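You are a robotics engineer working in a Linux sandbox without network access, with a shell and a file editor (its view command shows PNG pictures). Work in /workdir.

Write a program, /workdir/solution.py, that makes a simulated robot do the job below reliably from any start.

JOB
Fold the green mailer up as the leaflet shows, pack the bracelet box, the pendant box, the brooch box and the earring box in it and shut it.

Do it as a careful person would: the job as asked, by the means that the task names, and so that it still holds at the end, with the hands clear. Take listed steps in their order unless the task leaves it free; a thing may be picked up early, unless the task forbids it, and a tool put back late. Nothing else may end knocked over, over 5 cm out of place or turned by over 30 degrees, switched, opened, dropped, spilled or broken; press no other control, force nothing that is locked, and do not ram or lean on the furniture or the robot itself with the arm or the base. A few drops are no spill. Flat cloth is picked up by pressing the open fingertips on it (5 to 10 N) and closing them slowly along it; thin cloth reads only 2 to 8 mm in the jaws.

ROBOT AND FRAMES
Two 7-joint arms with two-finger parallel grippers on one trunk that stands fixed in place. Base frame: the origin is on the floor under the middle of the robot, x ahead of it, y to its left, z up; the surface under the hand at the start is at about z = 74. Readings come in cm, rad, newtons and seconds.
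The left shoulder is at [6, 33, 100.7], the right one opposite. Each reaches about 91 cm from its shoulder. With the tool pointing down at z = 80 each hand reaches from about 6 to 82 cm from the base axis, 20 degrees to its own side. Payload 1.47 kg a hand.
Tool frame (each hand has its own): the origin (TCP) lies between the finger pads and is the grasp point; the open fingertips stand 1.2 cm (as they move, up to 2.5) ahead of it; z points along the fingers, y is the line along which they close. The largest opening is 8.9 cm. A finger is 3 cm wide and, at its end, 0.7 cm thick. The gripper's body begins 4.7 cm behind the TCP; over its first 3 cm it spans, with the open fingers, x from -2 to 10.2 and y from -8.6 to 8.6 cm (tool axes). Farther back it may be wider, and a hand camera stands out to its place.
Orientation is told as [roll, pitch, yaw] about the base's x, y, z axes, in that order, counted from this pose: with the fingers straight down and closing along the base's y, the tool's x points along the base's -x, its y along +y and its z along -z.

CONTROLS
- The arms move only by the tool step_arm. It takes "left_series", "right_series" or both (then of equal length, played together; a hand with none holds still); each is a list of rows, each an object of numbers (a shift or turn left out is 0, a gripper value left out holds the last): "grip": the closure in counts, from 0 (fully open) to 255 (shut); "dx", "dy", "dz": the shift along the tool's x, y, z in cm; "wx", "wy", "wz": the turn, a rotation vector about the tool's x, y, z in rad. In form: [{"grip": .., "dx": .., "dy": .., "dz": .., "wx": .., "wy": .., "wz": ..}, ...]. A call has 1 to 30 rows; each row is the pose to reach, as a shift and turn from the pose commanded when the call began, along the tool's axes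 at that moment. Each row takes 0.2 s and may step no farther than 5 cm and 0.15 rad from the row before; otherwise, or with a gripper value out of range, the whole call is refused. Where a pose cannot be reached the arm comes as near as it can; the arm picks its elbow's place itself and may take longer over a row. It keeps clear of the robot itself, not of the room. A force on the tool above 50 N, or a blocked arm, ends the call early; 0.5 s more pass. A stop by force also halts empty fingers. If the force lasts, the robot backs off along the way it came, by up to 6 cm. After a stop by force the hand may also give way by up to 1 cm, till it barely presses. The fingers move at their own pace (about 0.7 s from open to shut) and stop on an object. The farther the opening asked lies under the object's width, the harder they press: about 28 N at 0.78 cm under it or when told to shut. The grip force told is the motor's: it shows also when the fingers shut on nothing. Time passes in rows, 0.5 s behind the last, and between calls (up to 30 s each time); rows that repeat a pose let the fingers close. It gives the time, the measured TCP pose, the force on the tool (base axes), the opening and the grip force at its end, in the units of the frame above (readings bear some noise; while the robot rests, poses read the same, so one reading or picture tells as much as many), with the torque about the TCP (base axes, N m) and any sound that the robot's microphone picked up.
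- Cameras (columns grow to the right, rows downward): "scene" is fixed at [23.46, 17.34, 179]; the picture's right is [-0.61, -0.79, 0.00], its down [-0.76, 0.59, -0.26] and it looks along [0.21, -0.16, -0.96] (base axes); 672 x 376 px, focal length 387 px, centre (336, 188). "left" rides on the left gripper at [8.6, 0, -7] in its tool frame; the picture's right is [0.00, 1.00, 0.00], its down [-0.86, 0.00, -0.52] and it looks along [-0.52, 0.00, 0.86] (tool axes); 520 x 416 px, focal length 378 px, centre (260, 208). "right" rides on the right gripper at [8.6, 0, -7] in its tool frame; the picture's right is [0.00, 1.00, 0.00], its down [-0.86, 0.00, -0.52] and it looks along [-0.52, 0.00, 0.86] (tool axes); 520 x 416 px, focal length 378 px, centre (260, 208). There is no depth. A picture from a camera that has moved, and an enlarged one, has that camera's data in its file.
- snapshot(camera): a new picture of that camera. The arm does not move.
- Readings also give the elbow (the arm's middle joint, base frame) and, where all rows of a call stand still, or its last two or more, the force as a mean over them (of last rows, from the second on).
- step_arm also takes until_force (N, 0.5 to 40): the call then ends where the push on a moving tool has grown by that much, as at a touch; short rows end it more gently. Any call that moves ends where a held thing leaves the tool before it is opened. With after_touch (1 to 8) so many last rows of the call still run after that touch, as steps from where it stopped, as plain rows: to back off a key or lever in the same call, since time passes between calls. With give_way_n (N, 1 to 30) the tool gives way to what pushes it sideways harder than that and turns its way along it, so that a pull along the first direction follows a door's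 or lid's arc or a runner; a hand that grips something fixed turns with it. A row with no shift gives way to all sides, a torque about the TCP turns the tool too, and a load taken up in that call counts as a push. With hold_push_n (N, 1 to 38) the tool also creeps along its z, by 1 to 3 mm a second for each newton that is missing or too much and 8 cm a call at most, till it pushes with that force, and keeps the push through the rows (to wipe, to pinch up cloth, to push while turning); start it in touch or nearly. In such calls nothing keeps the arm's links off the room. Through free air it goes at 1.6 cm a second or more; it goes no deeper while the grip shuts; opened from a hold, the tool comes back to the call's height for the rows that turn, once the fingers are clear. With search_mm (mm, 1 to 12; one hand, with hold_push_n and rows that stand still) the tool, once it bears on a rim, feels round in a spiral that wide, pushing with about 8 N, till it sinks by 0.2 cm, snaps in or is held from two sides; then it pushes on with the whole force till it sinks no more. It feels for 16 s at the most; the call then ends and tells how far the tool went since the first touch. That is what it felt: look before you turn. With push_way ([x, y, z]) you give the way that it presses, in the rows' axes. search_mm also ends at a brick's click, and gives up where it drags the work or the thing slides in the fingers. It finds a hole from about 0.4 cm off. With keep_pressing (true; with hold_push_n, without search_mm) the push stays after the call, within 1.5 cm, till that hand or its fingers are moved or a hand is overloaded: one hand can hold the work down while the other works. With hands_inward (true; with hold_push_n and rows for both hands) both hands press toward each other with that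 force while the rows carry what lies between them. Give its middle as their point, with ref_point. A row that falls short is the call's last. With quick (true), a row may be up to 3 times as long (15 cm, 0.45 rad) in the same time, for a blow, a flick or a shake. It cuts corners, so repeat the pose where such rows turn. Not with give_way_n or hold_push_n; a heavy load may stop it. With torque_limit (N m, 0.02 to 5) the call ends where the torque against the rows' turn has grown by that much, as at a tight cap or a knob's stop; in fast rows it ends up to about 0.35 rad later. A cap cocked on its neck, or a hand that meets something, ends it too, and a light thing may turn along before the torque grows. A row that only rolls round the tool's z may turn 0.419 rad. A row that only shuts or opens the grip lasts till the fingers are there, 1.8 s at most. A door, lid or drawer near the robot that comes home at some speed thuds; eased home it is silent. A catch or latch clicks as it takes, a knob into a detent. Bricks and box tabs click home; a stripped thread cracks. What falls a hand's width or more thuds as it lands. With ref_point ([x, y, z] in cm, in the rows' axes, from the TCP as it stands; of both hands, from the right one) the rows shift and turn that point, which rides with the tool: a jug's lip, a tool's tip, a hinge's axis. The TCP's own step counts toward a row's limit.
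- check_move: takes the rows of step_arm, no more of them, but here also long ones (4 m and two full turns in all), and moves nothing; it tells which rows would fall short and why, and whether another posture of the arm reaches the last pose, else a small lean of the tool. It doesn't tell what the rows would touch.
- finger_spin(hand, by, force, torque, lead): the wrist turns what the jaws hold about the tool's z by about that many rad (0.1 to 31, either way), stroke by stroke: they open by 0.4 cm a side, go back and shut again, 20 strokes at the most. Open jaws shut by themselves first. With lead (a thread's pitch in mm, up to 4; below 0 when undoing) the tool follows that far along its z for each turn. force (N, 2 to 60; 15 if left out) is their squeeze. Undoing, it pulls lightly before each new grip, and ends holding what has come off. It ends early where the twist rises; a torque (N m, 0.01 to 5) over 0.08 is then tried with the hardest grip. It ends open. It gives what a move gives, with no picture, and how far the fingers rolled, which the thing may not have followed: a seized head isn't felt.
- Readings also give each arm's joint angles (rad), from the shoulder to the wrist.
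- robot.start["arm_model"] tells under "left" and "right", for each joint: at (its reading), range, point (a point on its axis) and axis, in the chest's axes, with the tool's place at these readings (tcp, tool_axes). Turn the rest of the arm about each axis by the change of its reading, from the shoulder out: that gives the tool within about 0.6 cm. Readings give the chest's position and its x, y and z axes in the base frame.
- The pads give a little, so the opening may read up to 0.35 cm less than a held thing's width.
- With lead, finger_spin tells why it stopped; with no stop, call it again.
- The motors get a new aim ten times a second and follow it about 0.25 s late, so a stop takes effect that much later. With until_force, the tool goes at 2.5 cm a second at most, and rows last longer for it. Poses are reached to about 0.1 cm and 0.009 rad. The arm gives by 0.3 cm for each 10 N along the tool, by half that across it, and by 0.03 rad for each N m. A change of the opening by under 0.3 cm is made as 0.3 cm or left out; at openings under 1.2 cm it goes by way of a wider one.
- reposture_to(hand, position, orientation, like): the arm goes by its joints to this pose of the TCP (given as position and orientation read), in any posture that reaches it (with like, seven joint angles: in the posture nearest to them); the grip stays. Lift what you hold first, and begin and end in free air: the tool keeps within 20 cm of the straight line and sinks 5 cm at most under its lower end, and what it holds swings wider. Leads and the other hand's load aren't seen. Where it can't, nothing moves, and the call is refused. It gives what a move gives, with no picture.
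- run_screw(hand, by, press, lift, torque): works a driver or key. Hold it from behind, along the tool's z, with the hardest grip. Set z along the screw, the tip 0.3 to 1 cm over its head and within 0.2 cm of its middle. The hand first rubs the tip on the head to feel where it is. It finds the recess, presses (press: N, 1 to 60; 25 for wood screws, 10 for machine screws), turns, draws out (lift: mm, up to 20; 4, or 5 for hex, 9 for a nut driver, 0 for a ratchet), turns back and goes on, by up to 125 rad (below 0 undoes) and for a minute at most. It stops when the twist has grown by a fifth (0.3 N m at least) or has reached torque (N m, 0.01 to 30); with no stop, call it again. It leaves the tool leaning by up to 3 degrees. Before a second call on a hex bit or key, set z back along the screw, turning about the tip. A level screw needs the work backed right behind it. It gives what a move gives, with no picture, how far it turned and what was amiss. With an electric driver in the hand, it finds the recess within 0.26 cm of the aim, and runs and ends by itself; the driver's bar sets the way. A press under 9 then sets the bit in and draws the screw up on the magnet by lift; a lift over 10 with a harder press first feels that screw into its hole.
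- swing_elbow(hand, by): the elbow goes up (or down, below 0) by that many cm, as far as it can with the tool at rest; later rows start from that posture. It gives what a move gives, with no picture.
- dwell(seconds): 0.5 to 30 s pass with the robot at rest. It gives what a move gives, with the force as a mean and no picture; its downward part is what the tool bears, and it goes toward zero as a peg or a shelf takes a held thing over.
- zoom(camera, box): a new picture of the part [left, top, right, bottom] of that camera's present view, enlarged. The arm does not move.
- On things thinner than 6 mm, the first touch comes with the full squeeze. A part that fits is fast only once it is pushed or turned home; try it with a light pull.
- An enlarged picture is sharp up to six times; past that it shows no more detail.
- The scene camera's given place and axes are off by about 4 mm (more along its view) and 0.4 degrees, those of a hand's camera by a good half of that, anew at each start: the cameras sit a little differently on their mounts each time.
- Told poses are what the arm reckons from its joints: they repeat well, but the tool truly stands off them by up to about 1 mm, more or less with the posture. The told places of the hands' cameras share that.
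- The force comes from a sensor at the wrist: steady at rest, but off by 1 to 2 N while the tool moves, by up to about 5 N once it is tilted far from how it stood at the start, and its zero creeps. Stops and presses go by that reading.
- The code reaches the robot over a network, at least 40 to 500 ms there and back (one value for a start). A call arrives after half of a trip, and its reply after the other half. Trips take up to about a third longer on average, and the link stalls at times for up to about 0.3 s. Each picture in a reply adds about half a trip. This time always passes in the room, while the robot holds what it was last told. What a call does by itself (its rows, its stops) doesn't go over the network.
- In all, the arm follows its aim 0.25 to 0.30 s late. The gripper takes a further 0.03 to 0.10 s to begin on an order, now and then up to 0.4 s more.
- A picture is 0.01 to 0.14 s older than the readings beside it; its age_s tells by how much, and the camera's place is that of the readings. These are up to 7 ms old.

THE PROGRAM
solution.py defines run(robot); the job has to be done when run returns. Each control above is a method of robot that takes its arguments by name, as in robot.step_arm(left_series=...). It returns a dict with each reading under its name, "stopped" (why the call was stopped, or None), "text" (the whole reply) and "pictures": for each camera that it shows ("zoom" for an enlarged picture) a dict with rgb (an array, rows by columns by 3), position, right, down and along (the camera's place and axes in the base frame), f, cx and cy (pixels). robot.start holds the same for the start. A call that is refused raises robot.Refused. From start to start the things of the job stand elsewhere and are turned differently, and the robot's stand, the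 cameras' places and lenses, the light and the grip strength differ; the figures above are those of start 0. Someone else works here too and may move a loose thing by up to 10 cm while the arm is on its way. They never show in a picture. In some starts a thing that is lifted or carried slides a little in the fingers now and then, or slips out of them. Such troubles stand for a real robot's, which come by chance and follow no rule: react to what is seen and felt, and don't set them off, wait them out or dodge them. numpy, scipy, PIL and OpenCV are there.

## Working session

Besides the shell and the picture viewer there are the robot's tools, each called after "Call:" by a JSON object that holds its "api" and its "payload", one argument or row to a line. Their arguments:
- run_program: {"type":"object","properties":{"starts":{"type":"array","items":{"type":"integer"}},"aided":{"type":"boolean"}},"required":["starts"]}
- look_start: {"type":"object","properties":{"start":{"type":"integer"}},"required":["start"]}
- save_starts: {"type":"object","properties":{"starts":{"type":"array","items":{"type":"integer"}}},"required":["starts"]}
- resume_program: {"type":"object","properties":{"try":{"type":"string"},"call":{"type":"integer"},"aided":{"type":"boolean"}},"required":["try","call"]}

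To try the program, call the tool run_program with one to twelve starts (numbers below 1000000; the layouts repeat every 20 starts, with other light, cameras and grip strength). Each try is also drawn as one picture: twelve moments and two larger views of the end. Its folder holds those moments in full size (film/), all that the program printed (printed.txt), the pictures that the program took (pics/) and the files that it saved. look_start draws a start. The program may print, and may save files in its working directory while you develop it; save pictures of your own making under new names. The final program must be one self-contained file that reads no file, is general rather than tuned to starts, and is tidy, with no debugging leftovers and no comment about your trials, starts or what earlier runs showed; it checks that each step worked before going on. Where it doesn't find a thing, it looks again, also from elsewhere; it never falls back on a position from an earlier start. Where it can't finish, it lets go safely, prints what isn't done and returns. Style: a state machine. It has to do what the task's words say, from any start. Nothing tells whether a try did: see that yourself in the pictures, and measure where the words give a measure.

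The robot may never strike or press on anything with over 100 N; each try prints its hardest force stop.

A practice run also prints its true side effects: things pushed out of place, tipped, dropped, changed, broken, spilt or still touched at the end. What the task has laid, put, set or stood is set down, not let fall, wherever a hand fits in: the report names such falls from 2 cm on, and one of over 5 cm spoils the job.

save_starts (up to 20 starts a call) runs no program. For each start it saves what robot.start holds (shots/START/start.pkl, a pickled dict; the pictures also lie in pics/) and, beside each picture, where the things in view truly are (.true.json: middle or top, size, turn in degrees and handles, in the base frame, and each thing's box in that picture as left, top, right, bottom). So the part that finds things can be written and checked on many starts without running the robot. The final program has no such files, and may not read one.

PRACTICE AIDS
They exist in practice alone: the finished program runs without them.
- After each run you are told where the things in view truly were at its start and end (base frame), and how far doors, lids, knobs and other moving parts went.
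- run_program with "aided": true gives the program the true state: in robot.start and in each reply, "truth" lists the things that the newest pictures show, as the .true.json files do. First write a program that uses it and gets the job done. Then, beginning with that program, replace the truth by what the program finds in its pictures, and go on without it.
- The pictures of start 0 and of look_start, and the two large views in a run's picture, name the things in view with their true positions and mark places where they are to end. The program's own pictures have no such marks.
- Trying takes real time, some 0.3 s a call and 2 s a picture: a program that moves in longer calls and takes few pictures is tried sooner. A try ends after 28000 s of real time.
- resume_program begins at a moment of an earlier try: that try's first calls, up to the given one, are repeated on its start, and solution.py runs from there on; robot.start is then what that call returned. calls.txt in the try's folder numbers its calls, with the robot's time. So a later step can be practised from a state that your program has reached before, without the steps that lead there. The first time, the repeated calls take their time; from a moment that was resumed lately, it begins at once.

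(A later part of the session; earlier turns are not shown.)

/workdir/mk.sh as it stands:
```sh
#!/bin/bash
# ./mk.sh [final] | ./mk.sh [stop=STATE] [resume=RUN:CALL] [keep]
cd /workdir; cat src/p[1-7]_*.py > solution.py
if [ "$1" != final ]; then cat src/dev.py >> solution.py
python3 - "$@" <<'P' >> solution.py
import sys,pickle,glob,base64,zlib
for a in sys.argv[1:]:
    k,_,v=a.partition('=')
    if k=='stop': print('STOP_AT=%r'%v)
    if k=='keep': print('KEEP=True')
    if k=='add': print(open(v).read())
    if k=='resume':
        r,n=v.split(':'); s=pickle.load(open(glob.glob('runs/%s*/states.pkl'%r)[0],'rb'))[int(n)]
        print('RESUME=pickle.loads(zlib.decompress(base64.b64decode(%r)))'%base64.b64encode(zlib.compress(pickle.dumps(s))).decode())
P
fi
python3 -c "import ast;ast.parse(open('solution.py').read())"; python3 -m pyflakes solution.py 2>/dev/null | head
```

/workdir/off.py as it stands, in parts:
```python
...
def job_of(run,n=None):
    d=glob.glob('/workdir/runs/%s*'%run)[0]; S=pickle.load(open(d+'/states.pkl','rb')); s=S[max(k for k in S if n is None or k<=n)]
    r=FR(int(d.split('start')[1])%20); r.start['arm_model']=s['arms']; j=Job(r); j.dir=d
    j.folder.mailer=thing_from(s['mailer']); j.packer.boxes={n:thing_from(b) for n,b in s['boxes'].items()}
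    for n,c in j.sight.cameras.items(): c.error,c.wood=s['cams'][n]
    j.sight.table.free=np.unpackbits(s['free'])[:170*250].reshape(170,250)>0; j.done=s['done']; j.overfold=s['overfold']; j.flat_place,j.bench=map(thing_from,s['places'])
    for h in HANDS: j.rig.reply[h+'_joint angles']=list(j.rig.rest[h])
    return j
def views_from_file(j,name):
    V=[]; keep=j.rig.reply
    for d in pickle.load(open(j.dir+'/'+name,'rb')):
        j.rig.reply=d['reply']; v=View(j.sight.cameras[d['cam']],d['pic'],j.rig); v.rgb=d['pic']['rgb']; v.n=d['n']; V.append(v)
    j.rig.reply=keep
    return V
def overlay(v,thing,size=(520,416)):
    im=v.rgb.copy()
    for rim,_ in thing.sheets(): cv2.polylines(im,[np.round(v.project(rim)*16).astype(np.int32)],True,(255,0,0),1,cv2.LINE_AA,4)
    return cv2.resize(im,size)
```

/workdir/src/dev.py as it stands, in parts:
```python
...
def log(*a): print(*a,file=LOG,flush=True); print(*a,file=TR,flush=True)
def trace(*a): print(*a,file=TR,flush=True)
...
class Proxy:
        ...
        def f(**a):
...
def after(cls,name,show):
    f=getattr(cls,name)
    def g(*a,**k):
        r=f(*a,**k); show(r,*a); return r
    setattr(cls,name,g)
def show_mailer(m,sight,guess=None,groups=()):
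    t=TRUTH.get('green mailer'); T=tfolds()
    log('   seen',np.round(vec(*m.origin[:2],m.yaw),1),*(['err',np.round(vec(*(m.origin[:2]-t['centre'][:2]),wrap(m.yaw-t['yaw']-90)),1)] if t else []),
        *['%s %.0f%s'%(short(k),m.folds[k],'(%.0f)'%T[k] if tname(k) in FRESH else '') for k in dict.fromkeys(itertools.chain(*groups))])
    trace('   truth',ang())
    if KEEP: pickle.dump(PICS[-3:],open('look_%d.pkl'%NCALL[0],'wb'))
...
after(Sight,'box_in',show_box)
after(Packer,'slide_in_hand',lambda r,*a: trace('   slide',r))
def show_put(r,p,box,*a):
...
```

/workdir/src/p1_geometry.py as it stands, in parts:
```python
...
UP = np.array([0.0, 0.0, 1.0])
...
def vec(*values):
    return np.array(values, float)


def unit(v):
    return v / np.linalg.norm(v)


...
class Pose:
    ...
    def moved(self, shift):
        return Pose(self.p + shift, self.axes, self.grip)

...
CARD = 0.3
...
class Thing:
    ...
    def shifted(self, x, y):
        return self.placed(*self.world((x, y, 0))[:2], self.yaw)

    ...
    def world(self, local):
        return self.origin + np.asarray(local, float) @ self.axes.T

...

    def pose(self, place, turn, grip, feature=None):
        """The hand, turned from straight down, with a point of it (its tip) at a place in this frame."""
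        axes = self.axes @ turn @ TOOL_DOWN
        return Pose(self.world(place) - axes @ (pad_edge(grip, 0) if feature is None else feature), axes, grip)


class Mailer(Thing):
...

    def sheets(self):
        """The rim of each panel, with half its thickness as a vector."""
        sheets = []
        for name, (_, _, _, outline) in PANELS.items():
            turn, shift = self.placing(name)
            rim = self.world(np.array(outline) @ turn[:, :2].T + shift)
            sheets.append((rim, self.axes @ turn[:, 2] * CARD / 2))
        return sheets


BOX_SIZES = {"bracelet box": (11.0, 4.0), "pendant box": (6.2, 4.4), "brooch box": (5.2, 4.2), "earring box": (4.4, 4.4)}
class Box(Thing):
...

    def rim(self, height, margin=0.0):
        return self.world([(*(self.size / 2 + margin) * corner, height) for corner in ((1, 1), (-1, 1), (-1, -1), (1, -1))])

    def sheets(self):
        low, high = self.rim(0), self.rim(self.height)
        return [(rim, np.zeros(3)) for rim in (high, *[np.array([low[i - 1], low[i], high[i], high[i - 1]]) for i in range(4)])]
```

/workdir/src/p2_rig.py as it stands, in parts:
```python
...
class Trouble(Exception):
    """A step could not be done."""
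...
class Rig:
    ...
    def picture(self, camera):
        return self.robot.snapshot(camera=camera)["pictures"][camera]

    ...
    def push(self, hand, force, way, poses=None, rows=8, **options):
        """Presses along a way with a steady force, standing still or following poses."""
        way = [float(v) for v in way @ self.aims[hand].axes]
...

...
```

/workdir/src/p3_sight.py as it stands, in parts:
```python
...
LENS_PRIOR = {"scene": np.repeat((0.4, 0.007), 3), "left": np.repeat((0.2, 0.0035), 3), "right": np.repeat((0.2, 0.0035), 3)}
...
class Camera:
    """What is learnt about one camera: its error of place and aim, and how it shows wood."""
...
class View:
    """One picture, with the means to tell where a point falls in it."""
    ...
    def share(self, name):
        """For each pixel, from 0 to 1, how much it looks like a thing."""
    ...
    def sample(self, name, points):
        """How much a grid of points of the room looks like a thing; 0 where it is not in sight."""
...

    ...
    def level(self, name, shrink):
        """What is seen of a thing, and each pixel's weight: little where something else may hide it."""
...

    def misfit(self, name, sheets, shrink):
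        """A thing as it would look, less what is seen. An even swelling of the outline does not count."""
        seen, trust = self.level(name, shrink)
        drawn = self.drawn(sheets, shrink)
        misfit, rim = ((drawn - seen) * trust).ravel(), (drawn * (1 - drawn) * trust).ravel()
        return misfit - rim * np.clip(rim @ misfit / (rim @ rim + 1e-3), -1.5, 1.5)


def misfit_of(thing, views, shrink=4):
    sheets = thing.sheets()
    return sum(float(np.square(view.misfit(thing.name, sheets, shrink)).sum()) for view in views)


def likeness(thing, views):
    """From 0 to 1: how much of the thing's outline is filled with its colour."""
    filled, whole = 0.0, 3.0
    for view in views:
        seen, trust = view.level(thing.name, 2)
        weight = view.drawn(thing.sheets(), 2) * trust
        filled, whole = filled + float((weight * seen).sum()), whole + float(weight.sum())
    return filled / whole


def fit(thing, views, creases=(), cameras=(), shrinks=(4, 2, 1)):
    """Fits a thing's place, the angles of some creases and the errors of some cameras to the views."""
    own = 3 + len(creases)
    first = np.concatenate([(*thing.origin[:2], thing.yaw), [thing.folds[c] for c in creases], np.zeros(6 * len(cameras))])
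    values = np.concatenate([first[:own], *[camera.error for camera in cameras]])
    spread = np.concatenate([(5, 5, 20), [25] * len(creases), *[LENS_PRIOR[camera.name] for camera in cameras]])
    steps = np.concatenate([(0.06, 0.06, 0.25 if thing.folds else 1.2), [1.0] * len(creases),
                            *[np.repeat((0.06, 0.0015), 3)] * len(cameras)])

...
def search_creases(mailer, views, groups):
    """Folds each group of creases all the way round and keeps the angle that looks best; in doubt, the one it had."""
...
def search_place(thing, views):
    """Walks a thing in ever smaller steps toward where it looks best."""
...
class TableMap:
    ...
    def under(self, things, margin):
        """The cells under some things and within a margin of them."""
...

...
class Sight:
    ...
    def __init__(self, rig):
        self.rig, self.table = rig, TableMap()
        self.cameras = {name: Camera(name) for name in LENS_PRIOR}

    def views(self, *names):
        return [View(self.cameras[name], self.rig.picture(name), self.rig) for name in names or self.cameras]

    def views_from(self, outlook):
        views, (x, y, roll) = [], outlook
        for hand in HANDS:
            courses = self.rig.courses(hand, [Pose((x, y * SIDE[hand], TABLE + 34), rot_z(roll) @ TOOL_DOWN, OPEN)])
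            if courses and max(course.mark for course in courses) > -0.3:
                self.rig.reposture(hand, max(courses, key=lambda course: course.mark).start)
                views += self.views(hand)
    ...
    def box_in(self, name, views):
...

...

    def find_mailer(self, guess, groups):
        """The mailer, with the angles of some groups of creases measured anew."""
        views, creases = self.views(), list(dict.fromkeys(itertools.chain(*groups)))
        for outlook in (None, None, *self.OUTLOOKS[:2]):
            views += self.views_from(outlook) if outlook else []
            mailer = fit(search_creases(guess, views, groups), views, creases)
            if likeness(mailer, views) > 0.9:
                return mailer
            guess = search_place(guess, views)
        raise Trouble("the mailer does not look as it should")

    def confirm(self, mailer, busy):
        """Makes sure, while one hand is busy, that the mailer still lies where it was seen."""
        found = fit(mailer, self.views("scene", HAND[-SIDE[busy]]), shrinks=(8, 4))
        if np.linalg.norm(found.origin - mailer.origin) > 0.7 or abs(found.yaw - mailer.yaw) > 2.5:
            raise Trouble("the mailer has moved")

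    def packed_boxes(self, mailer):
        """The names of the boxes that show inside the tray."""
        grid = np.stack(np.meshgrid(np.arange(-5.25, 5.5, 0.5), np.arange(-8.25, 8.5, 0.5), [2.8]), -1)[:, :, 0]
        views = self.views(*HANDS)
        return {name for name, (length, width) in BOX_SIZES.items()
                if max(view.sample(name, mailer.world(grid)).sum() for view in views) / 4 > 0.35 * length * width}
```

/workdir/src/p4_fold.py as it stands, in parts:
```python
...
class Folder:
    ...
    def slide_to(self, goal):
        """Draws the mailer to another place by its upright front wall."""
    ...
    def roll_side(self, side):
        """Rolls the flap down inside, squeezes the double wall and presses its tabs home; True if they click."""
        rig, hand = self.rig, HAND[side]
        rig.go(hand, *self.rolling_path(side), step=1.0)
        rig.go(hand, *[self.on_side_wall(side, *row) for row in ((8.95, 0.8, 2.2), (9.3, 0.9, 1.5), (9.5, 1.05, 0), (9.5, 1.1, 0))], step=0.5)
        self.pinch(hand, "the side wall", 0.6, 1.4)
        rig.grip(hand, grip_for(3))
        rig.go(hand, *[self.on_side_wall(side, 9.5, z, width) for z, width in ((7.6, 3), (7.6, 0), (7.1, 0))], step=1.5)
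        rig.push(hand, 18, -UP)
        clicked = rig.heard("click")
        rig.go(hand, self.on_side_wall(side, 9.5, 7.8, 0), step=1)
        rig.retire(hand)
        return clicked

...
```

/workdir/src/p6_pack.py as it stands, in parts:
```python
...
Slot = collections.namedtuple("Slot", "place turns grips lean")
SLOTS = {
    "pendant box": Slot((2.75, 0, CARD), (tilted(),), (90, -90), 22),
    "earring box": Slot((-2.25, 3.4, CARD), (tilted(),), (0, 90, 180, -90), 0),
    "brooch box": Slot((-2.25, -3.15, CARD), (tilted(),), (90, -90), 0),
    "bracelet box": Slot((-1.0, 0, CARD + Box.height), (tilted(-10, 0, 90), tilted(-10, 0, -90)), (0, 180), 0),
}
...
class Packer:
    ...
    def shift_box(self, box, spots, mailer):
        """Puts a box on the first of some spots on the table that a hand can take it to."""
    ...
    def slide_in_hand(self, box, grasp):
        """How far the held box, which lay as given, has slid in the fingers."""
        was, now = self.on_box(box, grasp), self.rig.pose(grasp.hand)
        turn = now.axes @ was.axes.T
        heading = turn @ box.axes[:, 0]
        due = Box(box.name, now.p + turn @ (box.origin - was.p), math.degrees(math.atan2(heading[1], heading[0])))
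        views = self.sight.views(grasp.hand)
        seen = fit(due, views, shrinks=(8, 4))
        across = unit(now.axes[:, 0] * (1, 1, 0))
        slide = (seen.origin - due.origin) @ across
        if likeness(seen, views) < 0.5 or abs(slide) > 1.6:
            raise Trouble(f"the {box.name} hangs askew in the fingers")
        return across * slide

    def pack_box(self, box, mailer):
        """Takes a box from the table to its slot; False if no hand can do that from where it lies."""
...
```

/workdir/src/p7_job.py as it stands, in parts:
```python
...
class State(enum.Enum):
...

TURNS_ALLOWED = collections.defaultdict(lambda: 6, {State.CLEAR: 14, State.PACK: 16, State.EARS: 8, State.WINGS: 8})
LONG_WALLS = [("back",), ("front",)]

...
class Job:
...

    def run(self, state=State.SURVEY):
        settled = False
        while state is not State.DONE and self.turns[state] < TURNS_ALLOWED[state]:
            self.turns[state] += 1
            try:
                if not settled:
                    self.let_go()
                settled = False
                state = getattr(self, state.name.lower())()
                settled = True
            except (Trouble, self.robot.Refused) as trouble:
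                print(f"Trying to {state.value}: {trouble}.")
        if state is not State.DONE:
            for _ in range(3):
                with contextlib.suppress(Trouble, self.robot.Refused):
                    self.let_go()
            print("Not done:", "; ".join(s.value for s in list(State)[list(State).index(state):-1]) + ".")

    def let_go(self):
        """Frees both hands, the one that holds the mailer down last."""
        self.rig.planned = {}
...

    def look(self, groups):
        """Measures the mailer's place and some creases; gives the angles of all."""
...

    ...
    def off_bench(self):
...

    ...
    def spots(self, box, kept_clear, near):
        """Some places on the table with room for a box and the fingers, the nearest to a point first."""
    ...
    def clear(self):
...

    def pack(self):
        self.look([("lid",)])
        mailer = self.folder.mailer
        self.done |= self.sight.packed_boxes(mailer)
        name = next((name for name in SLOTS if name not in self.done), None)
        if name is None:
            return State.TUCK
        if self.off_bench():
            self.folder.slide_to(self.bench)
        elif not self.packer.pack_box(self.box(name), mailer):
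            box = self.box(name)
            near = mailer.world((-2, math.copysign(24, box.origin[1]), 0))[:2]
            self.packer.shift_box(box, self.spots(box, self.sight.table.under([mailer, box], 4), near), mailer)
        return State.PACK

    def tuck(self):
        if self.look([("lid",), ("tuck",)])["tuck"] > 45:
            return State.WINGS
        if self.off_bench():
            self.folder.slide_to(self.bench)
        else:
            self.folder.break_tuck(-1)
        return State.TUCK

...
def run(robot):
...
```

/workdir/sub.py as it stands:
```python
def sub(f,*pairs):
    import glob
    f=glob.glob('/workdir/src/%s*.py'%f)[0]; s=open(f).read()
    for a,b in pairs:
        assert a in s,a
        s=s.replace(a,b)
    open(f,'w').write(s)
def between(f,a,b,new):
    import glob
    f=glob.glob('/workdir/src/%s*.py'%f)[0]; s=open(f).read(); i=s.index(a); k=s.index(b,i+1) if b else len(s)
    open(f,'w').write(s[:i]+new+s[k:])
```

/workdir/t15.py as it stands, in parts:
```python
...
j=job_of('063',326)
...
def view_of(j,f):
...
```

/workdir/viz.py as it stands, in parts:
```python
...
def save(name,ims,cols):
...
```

View /workdir/v/a.png

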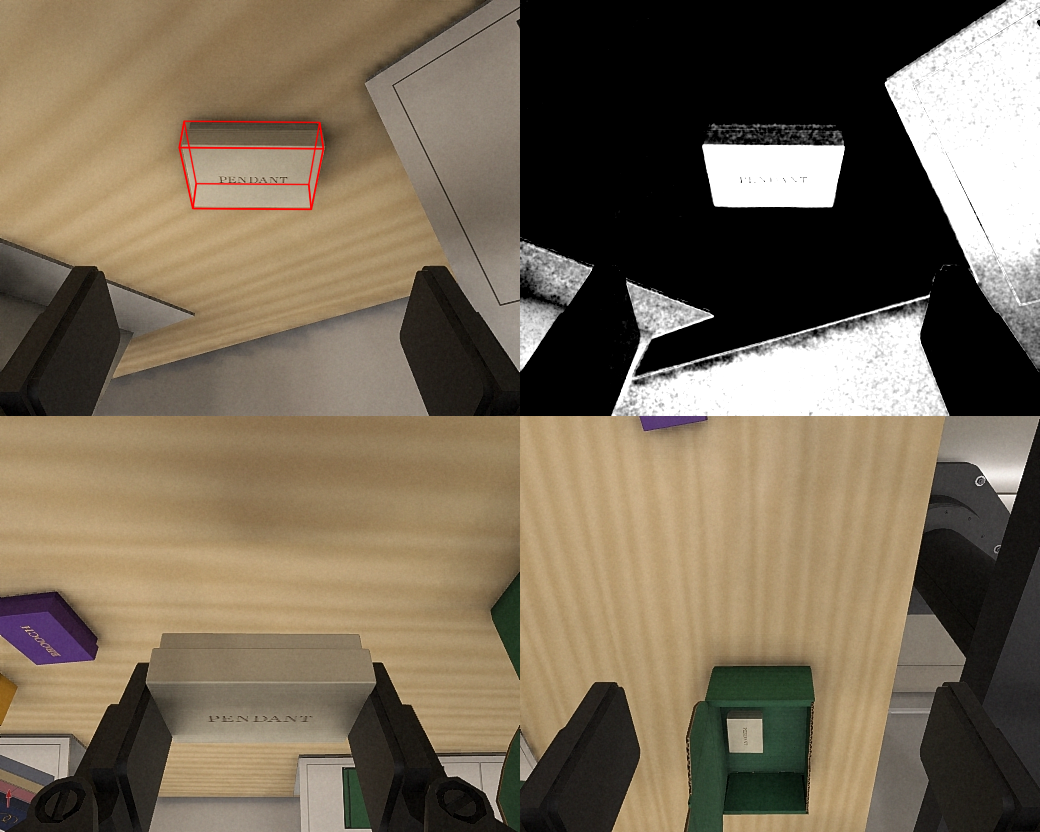

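```bash
cd /workdir; cp -r src src_v3; cat > ed.py <<'E'
exec(open('sub.py').read())
sub('p1',
('''    def pose(self, place, turn, grip, feature=None):''','''    def block(self, size, height):
        """The top and the sides of a block that stands on the origin."""
        low, high = (self.world([(*size / 2 * corner, z) for corner in ((1, 1), (-1, 1), (-1, -1), (1, -1))]) for z in (0, height))
        return [(rim, np.zeros(3)) for rim in (high, *[np.array([low[i - 1], low[i], high[i], high[i - 1]]) for i in range(4)])]

    def pose(self, place, turn, grip, feature=None):'''))
between('p1','    def rim(self, height, margin=0.0):',None,'''    def sheets(self):
        return self.block(self.size, self.height)
''')
between('p3','    def misfit(self, name, sheets, shrink):','def misfit_of','''    def misfit(self, name, sheets, shrink):
        """A thing as it would look, less what is seen. An even swelling of the outline does not count."""
        seen, trust = self.level(name, shrink)
        drawn = sure = self.drawn(sheets, shrink)
        if name in BOX_SIZES:  # only its top is sure to show in its colour
            sure = self.drawn(sheets[:1], shrink)
            drawn = np.clip(seen, sure, drawn)
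        misfit, rim = ((drawn - seen) * trust).ravel(), (sure * (1 - sure) * trust).ravel()
        return misfit - rim * np.clip(rim @ misfit / (rim @ rim + 1e-3), -1.5, 1.5)


''')
between('p3','def likeness(thing, views):','def fit(','''def likeness(thing, views):
    """From 0 to 1: how much shows in the thing's colour of a box's top, or of the mailer around what it may hold."""
    filled, whole = 0.0, 3.0
    for view in views:
        seen, trust = view.level(thing.name, 2)
        if thing.name in BOX_SIZES:
            weight = trust * view.drawn(thing.sheets()[:1], 2)
        else:
            weight = trust * view.drawn(thing.sheets(), 2) * (1 - view.drawn(thing.block(vec(10, 12), 3.7), 2))
        filled, whole = filled + float((weight * seen).sum()), whole + float(weight.sum())
    return filled / whole


''')
sub('p3',('''        self.cameras = {name: Camera(name) for name in LENS_PRIOR}

    def views(self, *names):
        return [View(self.cameras[name], self.rig.picture(name), self.rig) for name in names or self.cameras]
''','''        self.cameras = {name: Camera(name) for name in LENS_PRIOR}
        self.latest, self.latest_reply = {}, None

    def views(self, *names):
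        """The cameras' views; a picture is only taken anew once the robot has moved."""
        if self.latest_reply is not self.rig.reply:
            self.latest, self.latest_reply = {}, self.rig.reply
        for name in set(names or self.cameras) - set(self.latest):
            self.latest[name] = View(self.cameras[name], self.rig.picture(name), self.rig)
        return [self.latest[name] for name in names or self.cameras]
'''))
sub('p3',("for name in set(names or self.cameras) - set(self.latest):","for name in sorted(set(names or self.cameras) - set(self.latest)):"))
sub('p4',("rig.push(hand, 18, -UP)","rig.push(hand, 21, -UP)"))
E
python3 ed.py; cat > t16.py <<'E'
__name__='x'
exec(open('/workdir/t15.py').read())
v=view_of(j,'349_right'); f=j.sight.box_in('pendant box',[v]); print(f.origin,f.yaw,'true 77.2 -25.95 49')
V=views_from_file(j,'pics_345.pkl'); print([(v.camera.name,v.n) for v in V])
V=[view_of(j,f) for f in ('364_scene','365_left','366_right')]
m=j.folder.mailer
print([likeness(m,[v]) for v in V])
grid = np.stack(np.meshgrid(np.arange(-5.25, 5.5, 0.5), np.arange(-8.25, 8.5, 0.5), [2.8]), -1)[:, :, 0]
for n,(l,w) in BOX_SIZES.items(): print(n,[round(float(v.sample(n,m.world(grid)).sum())/4/l/w,2) for v in V])
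save('a',[overlay(v,m) for v in V]+[cv2.resize(np.dstack([(v.share('mailer')*255).astype(np.uint8)]*3),(520,416)) for v in V],3)
E
python3 t16.py
```

```text
[ 77.12 -25.77  74.  ] 49.22497723735648 true 77.2 -25.95 49
[('scene', 319), ('left', 320), ('scene', 327), ('left', 328), ('right', 329), ('left', 331), ('right', 335), ('left', 339), ('right', 343)]
[0.7968918786689589, 0.8917355357647919, 0.9041866258181603]
bracelet box [0.0, 0.0, 0.02]
pendant box [1.0, 1.0, 1.0]
brooch box [0.0, 0.0, 0.0]
earring box [0.0, 0.0, 0.0]
```

View /workdir/v/a.png

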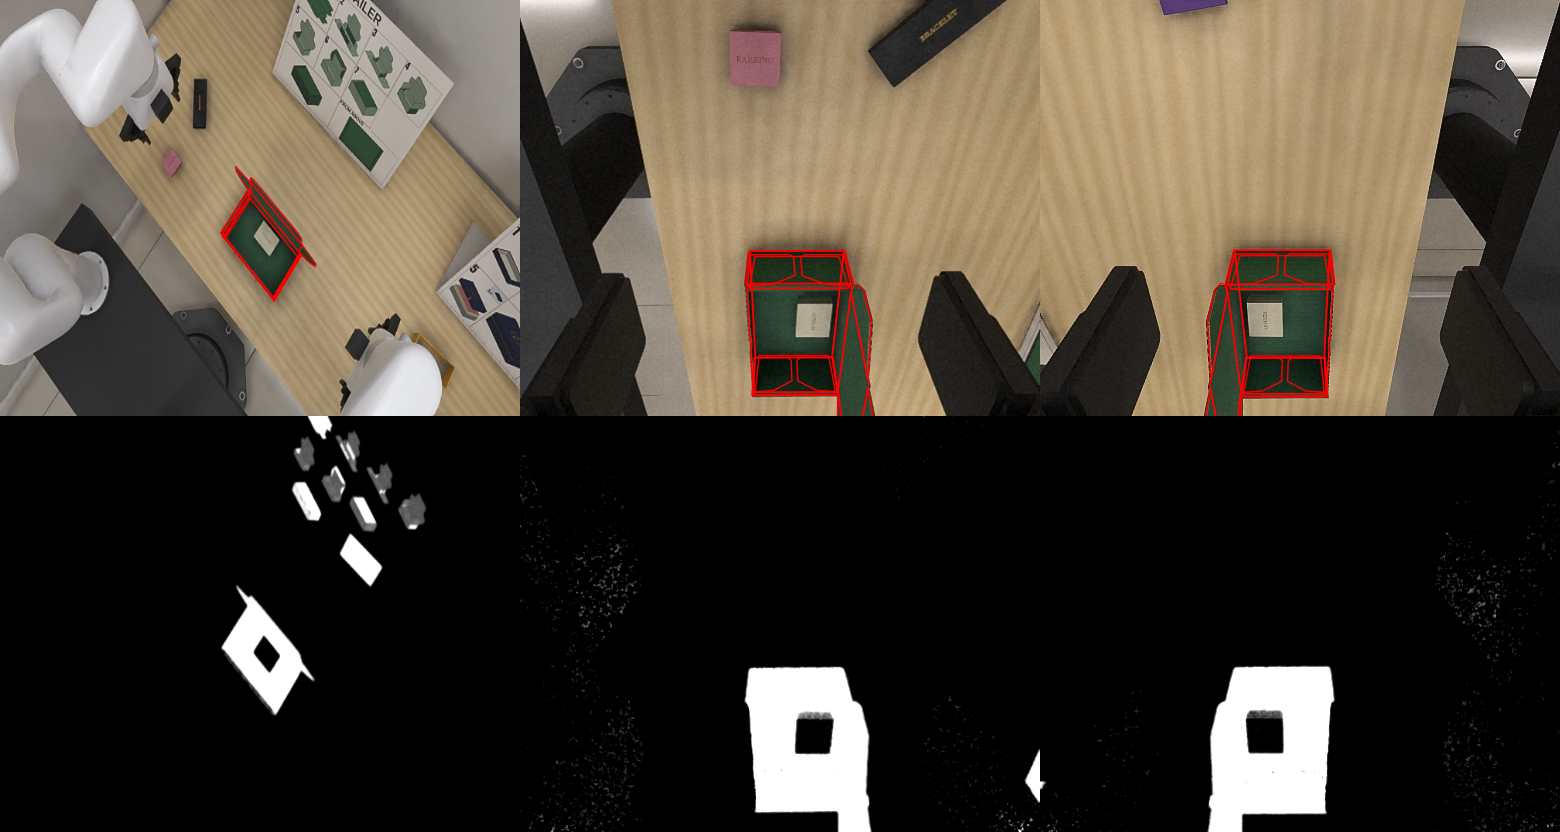

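```bash
cd /workdir; cat > ed.py <<'E'
exec(open('sub.py').read())
between('p3','def likeness(thing, views):','def fit(','''def likeness(thing, views):
    """From 0 to 1: how much shows in the thing's colour of a box's top, or of the mailer around what it may hold."""
    filled, whole = 0.0, 3.0
    for view in views:
        seen, trust = view.level(thing.name, 2)
        drawn = view.drawn(thing.sheets()[:1 if thing.name in BOX_SIZES else None], 2)
        if thing.name not in BOX_SIZES:
            trust = trust * (1 - view.drawn(thing.block(vec(10, 12), 3.7), 2))
        filled, whole = filled + float((np.minimum(drawn, seen) * trust).sum()), whole + float((drawn * trust).sum())
    return filled / whole


''')
E
python3 ed.py; cat > t16.py <<'E'
__name__='x'
exec(open('/workdir/t15.py').read())
V=views_from_file(j,'pics_345.pkl')[2:5]
m=j.folder.mailer
print([round(likeness(m,[v]),3) for v in V],likeness(m,V),[round(likeness(m.shifted(*d),V),3) for d in ((1,0),(0,1),(2,0),(0,2))])
for n in (105,133,162,188,211,237,271,303):
    jj=job_of('063',n); V=views_from_file(jj,'look_%d.pkl'%n); m=jj.folder.mailer
    print(n,round(likeness(m,V),3),[round(likeness(m.shifted(*d),V),3) for d in ((1,0),(0,1),(2,0),(0,2))])
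E
python3 t16.py; cat t13.py | head -30
```

```text
[0.86, 0.922, 0.939] 0.9206672904335025 [0.787, 0.873, 0.637, 0.8]
105 0.979 [0.934, 0.94, 0.883, 0.893]
133 0.967 [0.876, 0.934, 0.782, 0.893]
162 0.951 [0.848, 0.921, 0.743, 0.879]
188 0.936 [0.916, 0.914, 0.848, 0.882]
211 0.963 [0.881, 0.93, 0.809, 0.886]
237 0.959 [0.889, 0.919, 0.827, 0.874]
271 0.944 [0.81, 0.914, 0.69, 0.874]
303 0.914 [0.779, 0.862, 0.63, 0.789]
exec(open('/workdir/off.py').read())
import time
j=job_of('062'); ims=[]
E=[(k,s) for k in('front ear','back ear') for s in(1,-1)]
for n in (67,102,132,162,191,217,244,268,310):
    j=job_of('062',n-1); V=views_from_file(j,'look_%d.pkl'%n); g=j.folder.mailer.folded({'lid':1,**dict.fromkeys(E,75)})
    for groups in ([('back',),('front',)]+[(e,) for e in E]+([(('outer',-1),)] if n>300 else []),):
        t0=time.time(); m=fit(search_creases(g,V,groups),V,[c[0] for c in groups])
        print(n,np.round([m.folds[c[0]] for c in groups]),'%.2f %.0f %.1fs'%(likeness(m,V),misfit_of(m,V),time.time()-t0))
    if n in(217,310): ims+=[overlay(v,m) for v in V]
save('a',ims,3)
```

```bash
cd /workdir; cat > ed.py <<'E'
exec(open('sub.py').read())
between('p3','    def find_mailer(self, guess, groups):','    def confirm(','''    def find_mailer(self, guess, groups):
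        """The mailer, with the angles of some groups of creases measured anew."""
        views, creases = self.views(), list(dict.fromkeys(itertools.chain(*groups)))
        for outlook in (None, *self.OUTLOOKS[:2]):
            views += self.views_from(outlook) if outlook else []
            fits = [fit(search_creases(start, views, groups), views, creases) for start in {guess, search_place(guess, views)}]
            mailer = min(fits, key=lambda other: misfit_of(other, views))
            if likeness(mailer, views) > 0.84:
                return mailer
        raise Trouble("the mailer does not look as it should")

''')
between('p3','    def packed_boxes(self, mailer):',None,'''    def in_tray(self, name, mailer):
        """Whether a box shows inside the tray."""
        grid = np.stack(np.meshgrid(np.arange(-5.25, 5.5, 0.5), np.arange(-8.25, 8.5, 0.5), [2.8]), -1)[:, :, 0]
        return max(view.sample(name, mailer.world(grid)).sum() for view in self.views()) / 4 > 0.4 * math.prod(BOX_SIZES[name])
''')
between('p7','    def pack(self):','    def tuck(self):','''    def pack(self):
        self.look([("lid",)])
        mailer, name = self.folder.mailer, next(name for name in SLOTS if name not in self.done)
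        if self.packer.boxes[name] is None and self.sight.in_tray(name, mailer):
            self.done.add(name)
            return State.TUCK if self.done >= set(SLOTS) else State.PACK
        if self.off_bench():
            self.folder.slide_to(self.bench)
        elif not self.packer.pack_box(self.box(name), mailer):
            box = self.box(name)
            near = mailer.world((-2, math.copysign(24, box.origin[1]), 0))[:2]
            self.packer.shift_box(box, self.spots(box, self.sight.table.under([mailer, box], 4), near), mailer)
        return State.PACK

''')
between('p7','TURNS_ALLOWED =','LONG_WALLS','''TURNS_ALLOWED = collections.defaultdict(lambda: 8, {State.CLEAR: 16, State.PACK: 24})
TROUBLES_IN_A_ROW = 4
''')
between('p7','    def run(self, state=State.SURVEY):','        if state is not State.DONE:\n            for','''    def run(self, state=State.SURVEY):
        troubles = 0
        while state is not State.DONE and self.turns[state] < TURNS_ALLOWED[state] and troubles < TROUBLES_IN_A_ROW:
            self.turns[state] += 1
            try:
                self.let_go()
                state, troubles = getattr(self, state.name.lower())(), 0
            except (Trouble, self.robot.Refused) as trouble:
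                print(f"Trying to {state.value}: {trouble}.")
                self.sight.latest.clear()
                troubles += 1
''')
sub('p6',('"pendant box": Slot((2.75, 0, CARD)','"pendant box": Slot((2.8, 0, CARD)'),
('''        return across * slide
''','''        return across * slide * (abs(slide) > 0.3)
'''))
sub('dev',("after(Packer,'slide_in_hand',lambda r,*a: trace('   slide',r))","after(Packer,'slide_in_hand',lambda r,*a: trace('   slide',r)); after(Sight,'in_tray',lambda r,s,n,m: log('   in',r))"),
("log('   seen',np.round(vec(*m.origin[:2],m.yaw),1),","log('   seen',np.round(vec(*m.origin[:2],m.yaw),1),'L%.2f'%likeness(m,list(sight.latest.values())),"))
sub('p6',("        across = unit(now.axes[:, 0] * (1, 1, 0))\n        slide = (seen.origin - due.origin) @ across\n","        across = unit(now.axes[:, 0] * (1, 1, 0))\n        slide = (seen.origin - due.origin) @ across\n        trace('   inhand', slide, likeness(seen, views))\n"))
E
python3 ed.py; ./mk.sh resume=063:326 keep
```

```text
(no output)
```

Call:
{"api": "resume_program", "payload": {
  "try": "runs/063_start13",
  "call": 326,
  "aided": true
}}

```text
start 13: the program ran to its end; ended at 902 s after 169 calls; force stops 0; side effects: none; picture: runs/064_start13/film.png
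truly, at the start (base frame, cm): green mailer middle [43.3, -3.0, 74.1], turned -85.0 degrees; bracelet box middle [55.6, 29.5, 74.8], turned 41.0 degrees; green mailer inside top [43.7, -3.0, 74.3], turned -85.0 degrees; pendant box middle [77.2, -25.9, 74.8], turned 49.0 degrees; brooch box middle [50.8, -37.5, 74.8], turned -171.0 degrees; earring box middle [34.5, 28.8, 74.8], turned -2.0 degrees; green mailer left inner wall middle [41.5, 16.2, 74.1], turned to 0.0 degrees (shut 90.0, open 0.0); green mailer left wall top middle [41.8, 13.0, 74.1], turned to 0.0 degrees (shut 90.0, open 0.0); green mailer right wall top middle [44.8, -19.0, 74.1], turned to 0.0 degrees (shut 90.0, open 0.0); green mailer right outer wall middle [44.5, -15.7, 74.1], turned to -0.0 degrees (shut 90.0, open 0.0); green mailer right inner wall middle [45.1, -22.2, 74.1], turned to 0.0 degrees (shut 90.0, open 0.0); green mailer left back ear middle [50.6, 9.7, 74.1], turned to 0.0 degrees (shut 90.0, open 0.0); green mailer right front ear middle [36.0, -15.7, 74.1], turned to -0.0 degrees (shut 90.0, open 0.0); green mailer left outer wall middle [42.1, 9.7, 74.1], turned to -0.0 degrees (shut 90.0, open 0.0); green mailer right back ear middle [52.9, -14.1, 74.1], turned to 0.0 degrees (shut 90.0, open 0.0); green mailer left lid wing middle [59.3, 9.4, 74.1], turned to 0.0 degrees (shut 90.0, open 0.0)
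truly, at the end (base frame, cm): green mailer middle [43.7, 0.4, 74.1], turned -92.0 degrees; bracelet box middle [42.5, 0.5, 76.8], turned 88.0 degrees; green mailer inside top [44.1, 0.3, 74.3], turned -92.0 degrees; pendant box middle [46.1, 0.1, 75.1], turned 87.0 degrees; brooch box middle [41.6, -2.7, 75.1], turned -92.0 degrees; earring box middle [41.3, 4.0, 75.1], turned -92.0 degrees; green mailer left lid wing middle [49.6, 11.1, 85.6], turned to -0.6 degrees (shut 90.0, open 0.0); green mailer right lid wing middle [48.9, -10.7, 85.6], turned to 0.6 degrees (shut 90.0, open 0.0); green mailer left wall top middle [44.0, 9.9, 80.1], turned to 85.4 degrees (shut 90.0, open 0.0); green mailer right wall top middle [43.4, -9.2, 80.1], turned to 88.1 degrees (shut 90.0, open 0.0); green mailer tuck flap middle [46.9, 0.3, 92.3], turned to 58.7 degrees (shut 90.0, open 0.0); green mailer left outer wall middle [44.0, 10.2, 77.1], turned to 89.5 degrees (shut 90.0, open 0.0); green mailer left front ear middle [40.8, 10.0, 77.0], turned to 89.5 degrees (shut 90.0, open 0.0); green mailer left inner wall middle [43.9, 9.5, 77.2], turned to 93.9 degrees (shut 90.0, open 0.0); green mailer right outer wall middle [43.4, -9.5, 77.1], turned to 89.5 degrees (shut 90.0, open 0.0); green mailer left back ear middle [47.1, 9.8, 77.0], turned to 89.5 degrees (shut 90.0, open 0.0)
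truly, parts that move: green mailer left inner wall turns from 90 (shut) to 0 (open) degrees: 0 at the start, 0 to 109.1 on the way, 93.9 at the end; green mailer left wall top turns from 90 (shut) to 0 (open) degrees: 0 at the start, -0.4 to 98.7 on the way, 85.4 at the end; green mailer right wall top turns from 90 (shut) to 0 (open) degrees: 0 at the start, -0.5 to 98.5 on the way, 88.1 at the end; green mailer right outer wall turns from 90 (shut) to 0 (open) degrees: -0 at the start, -0 to 90.4 on the way, 89.5 at the end; green mailer right inner wall turns from 90 (shut) to 0 (open) degrees: 0 at the start, 0 to 109.4 on the way, 91.2 at the end; green mailer left back ear turns from 90 (shut) to 0 (open) degrees: 0 at the start, -33.4 to 140.8 on the way, 89.5 at the end; green mailer right front ear turns from 90 (shut) to 0 (open) degrees: -0 at the start, -30.1 to 153.5 on the way, 89.5 at the end; green mailer left outer wall turns from 90 (shut) to 0 (open) degrees: -0 at the start, -0.1 to 90.5 on the way, 89.5 at the end
Trying to fold the tuck flap: the fingers read 0.00 cm on the tuck flap.
Trying to fold the tuck flap: the fingers read 0.00 cm on the tuck flap.
Trying to fold the tuck flap: the fingers read 0.00 cm on the tuck flap.
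Trying to fold the tuck flap: the fingers read 0.00 cm on the tuck flap.
Not done: fold the tuck flap; fold the lid's wings; shut the lid.
```

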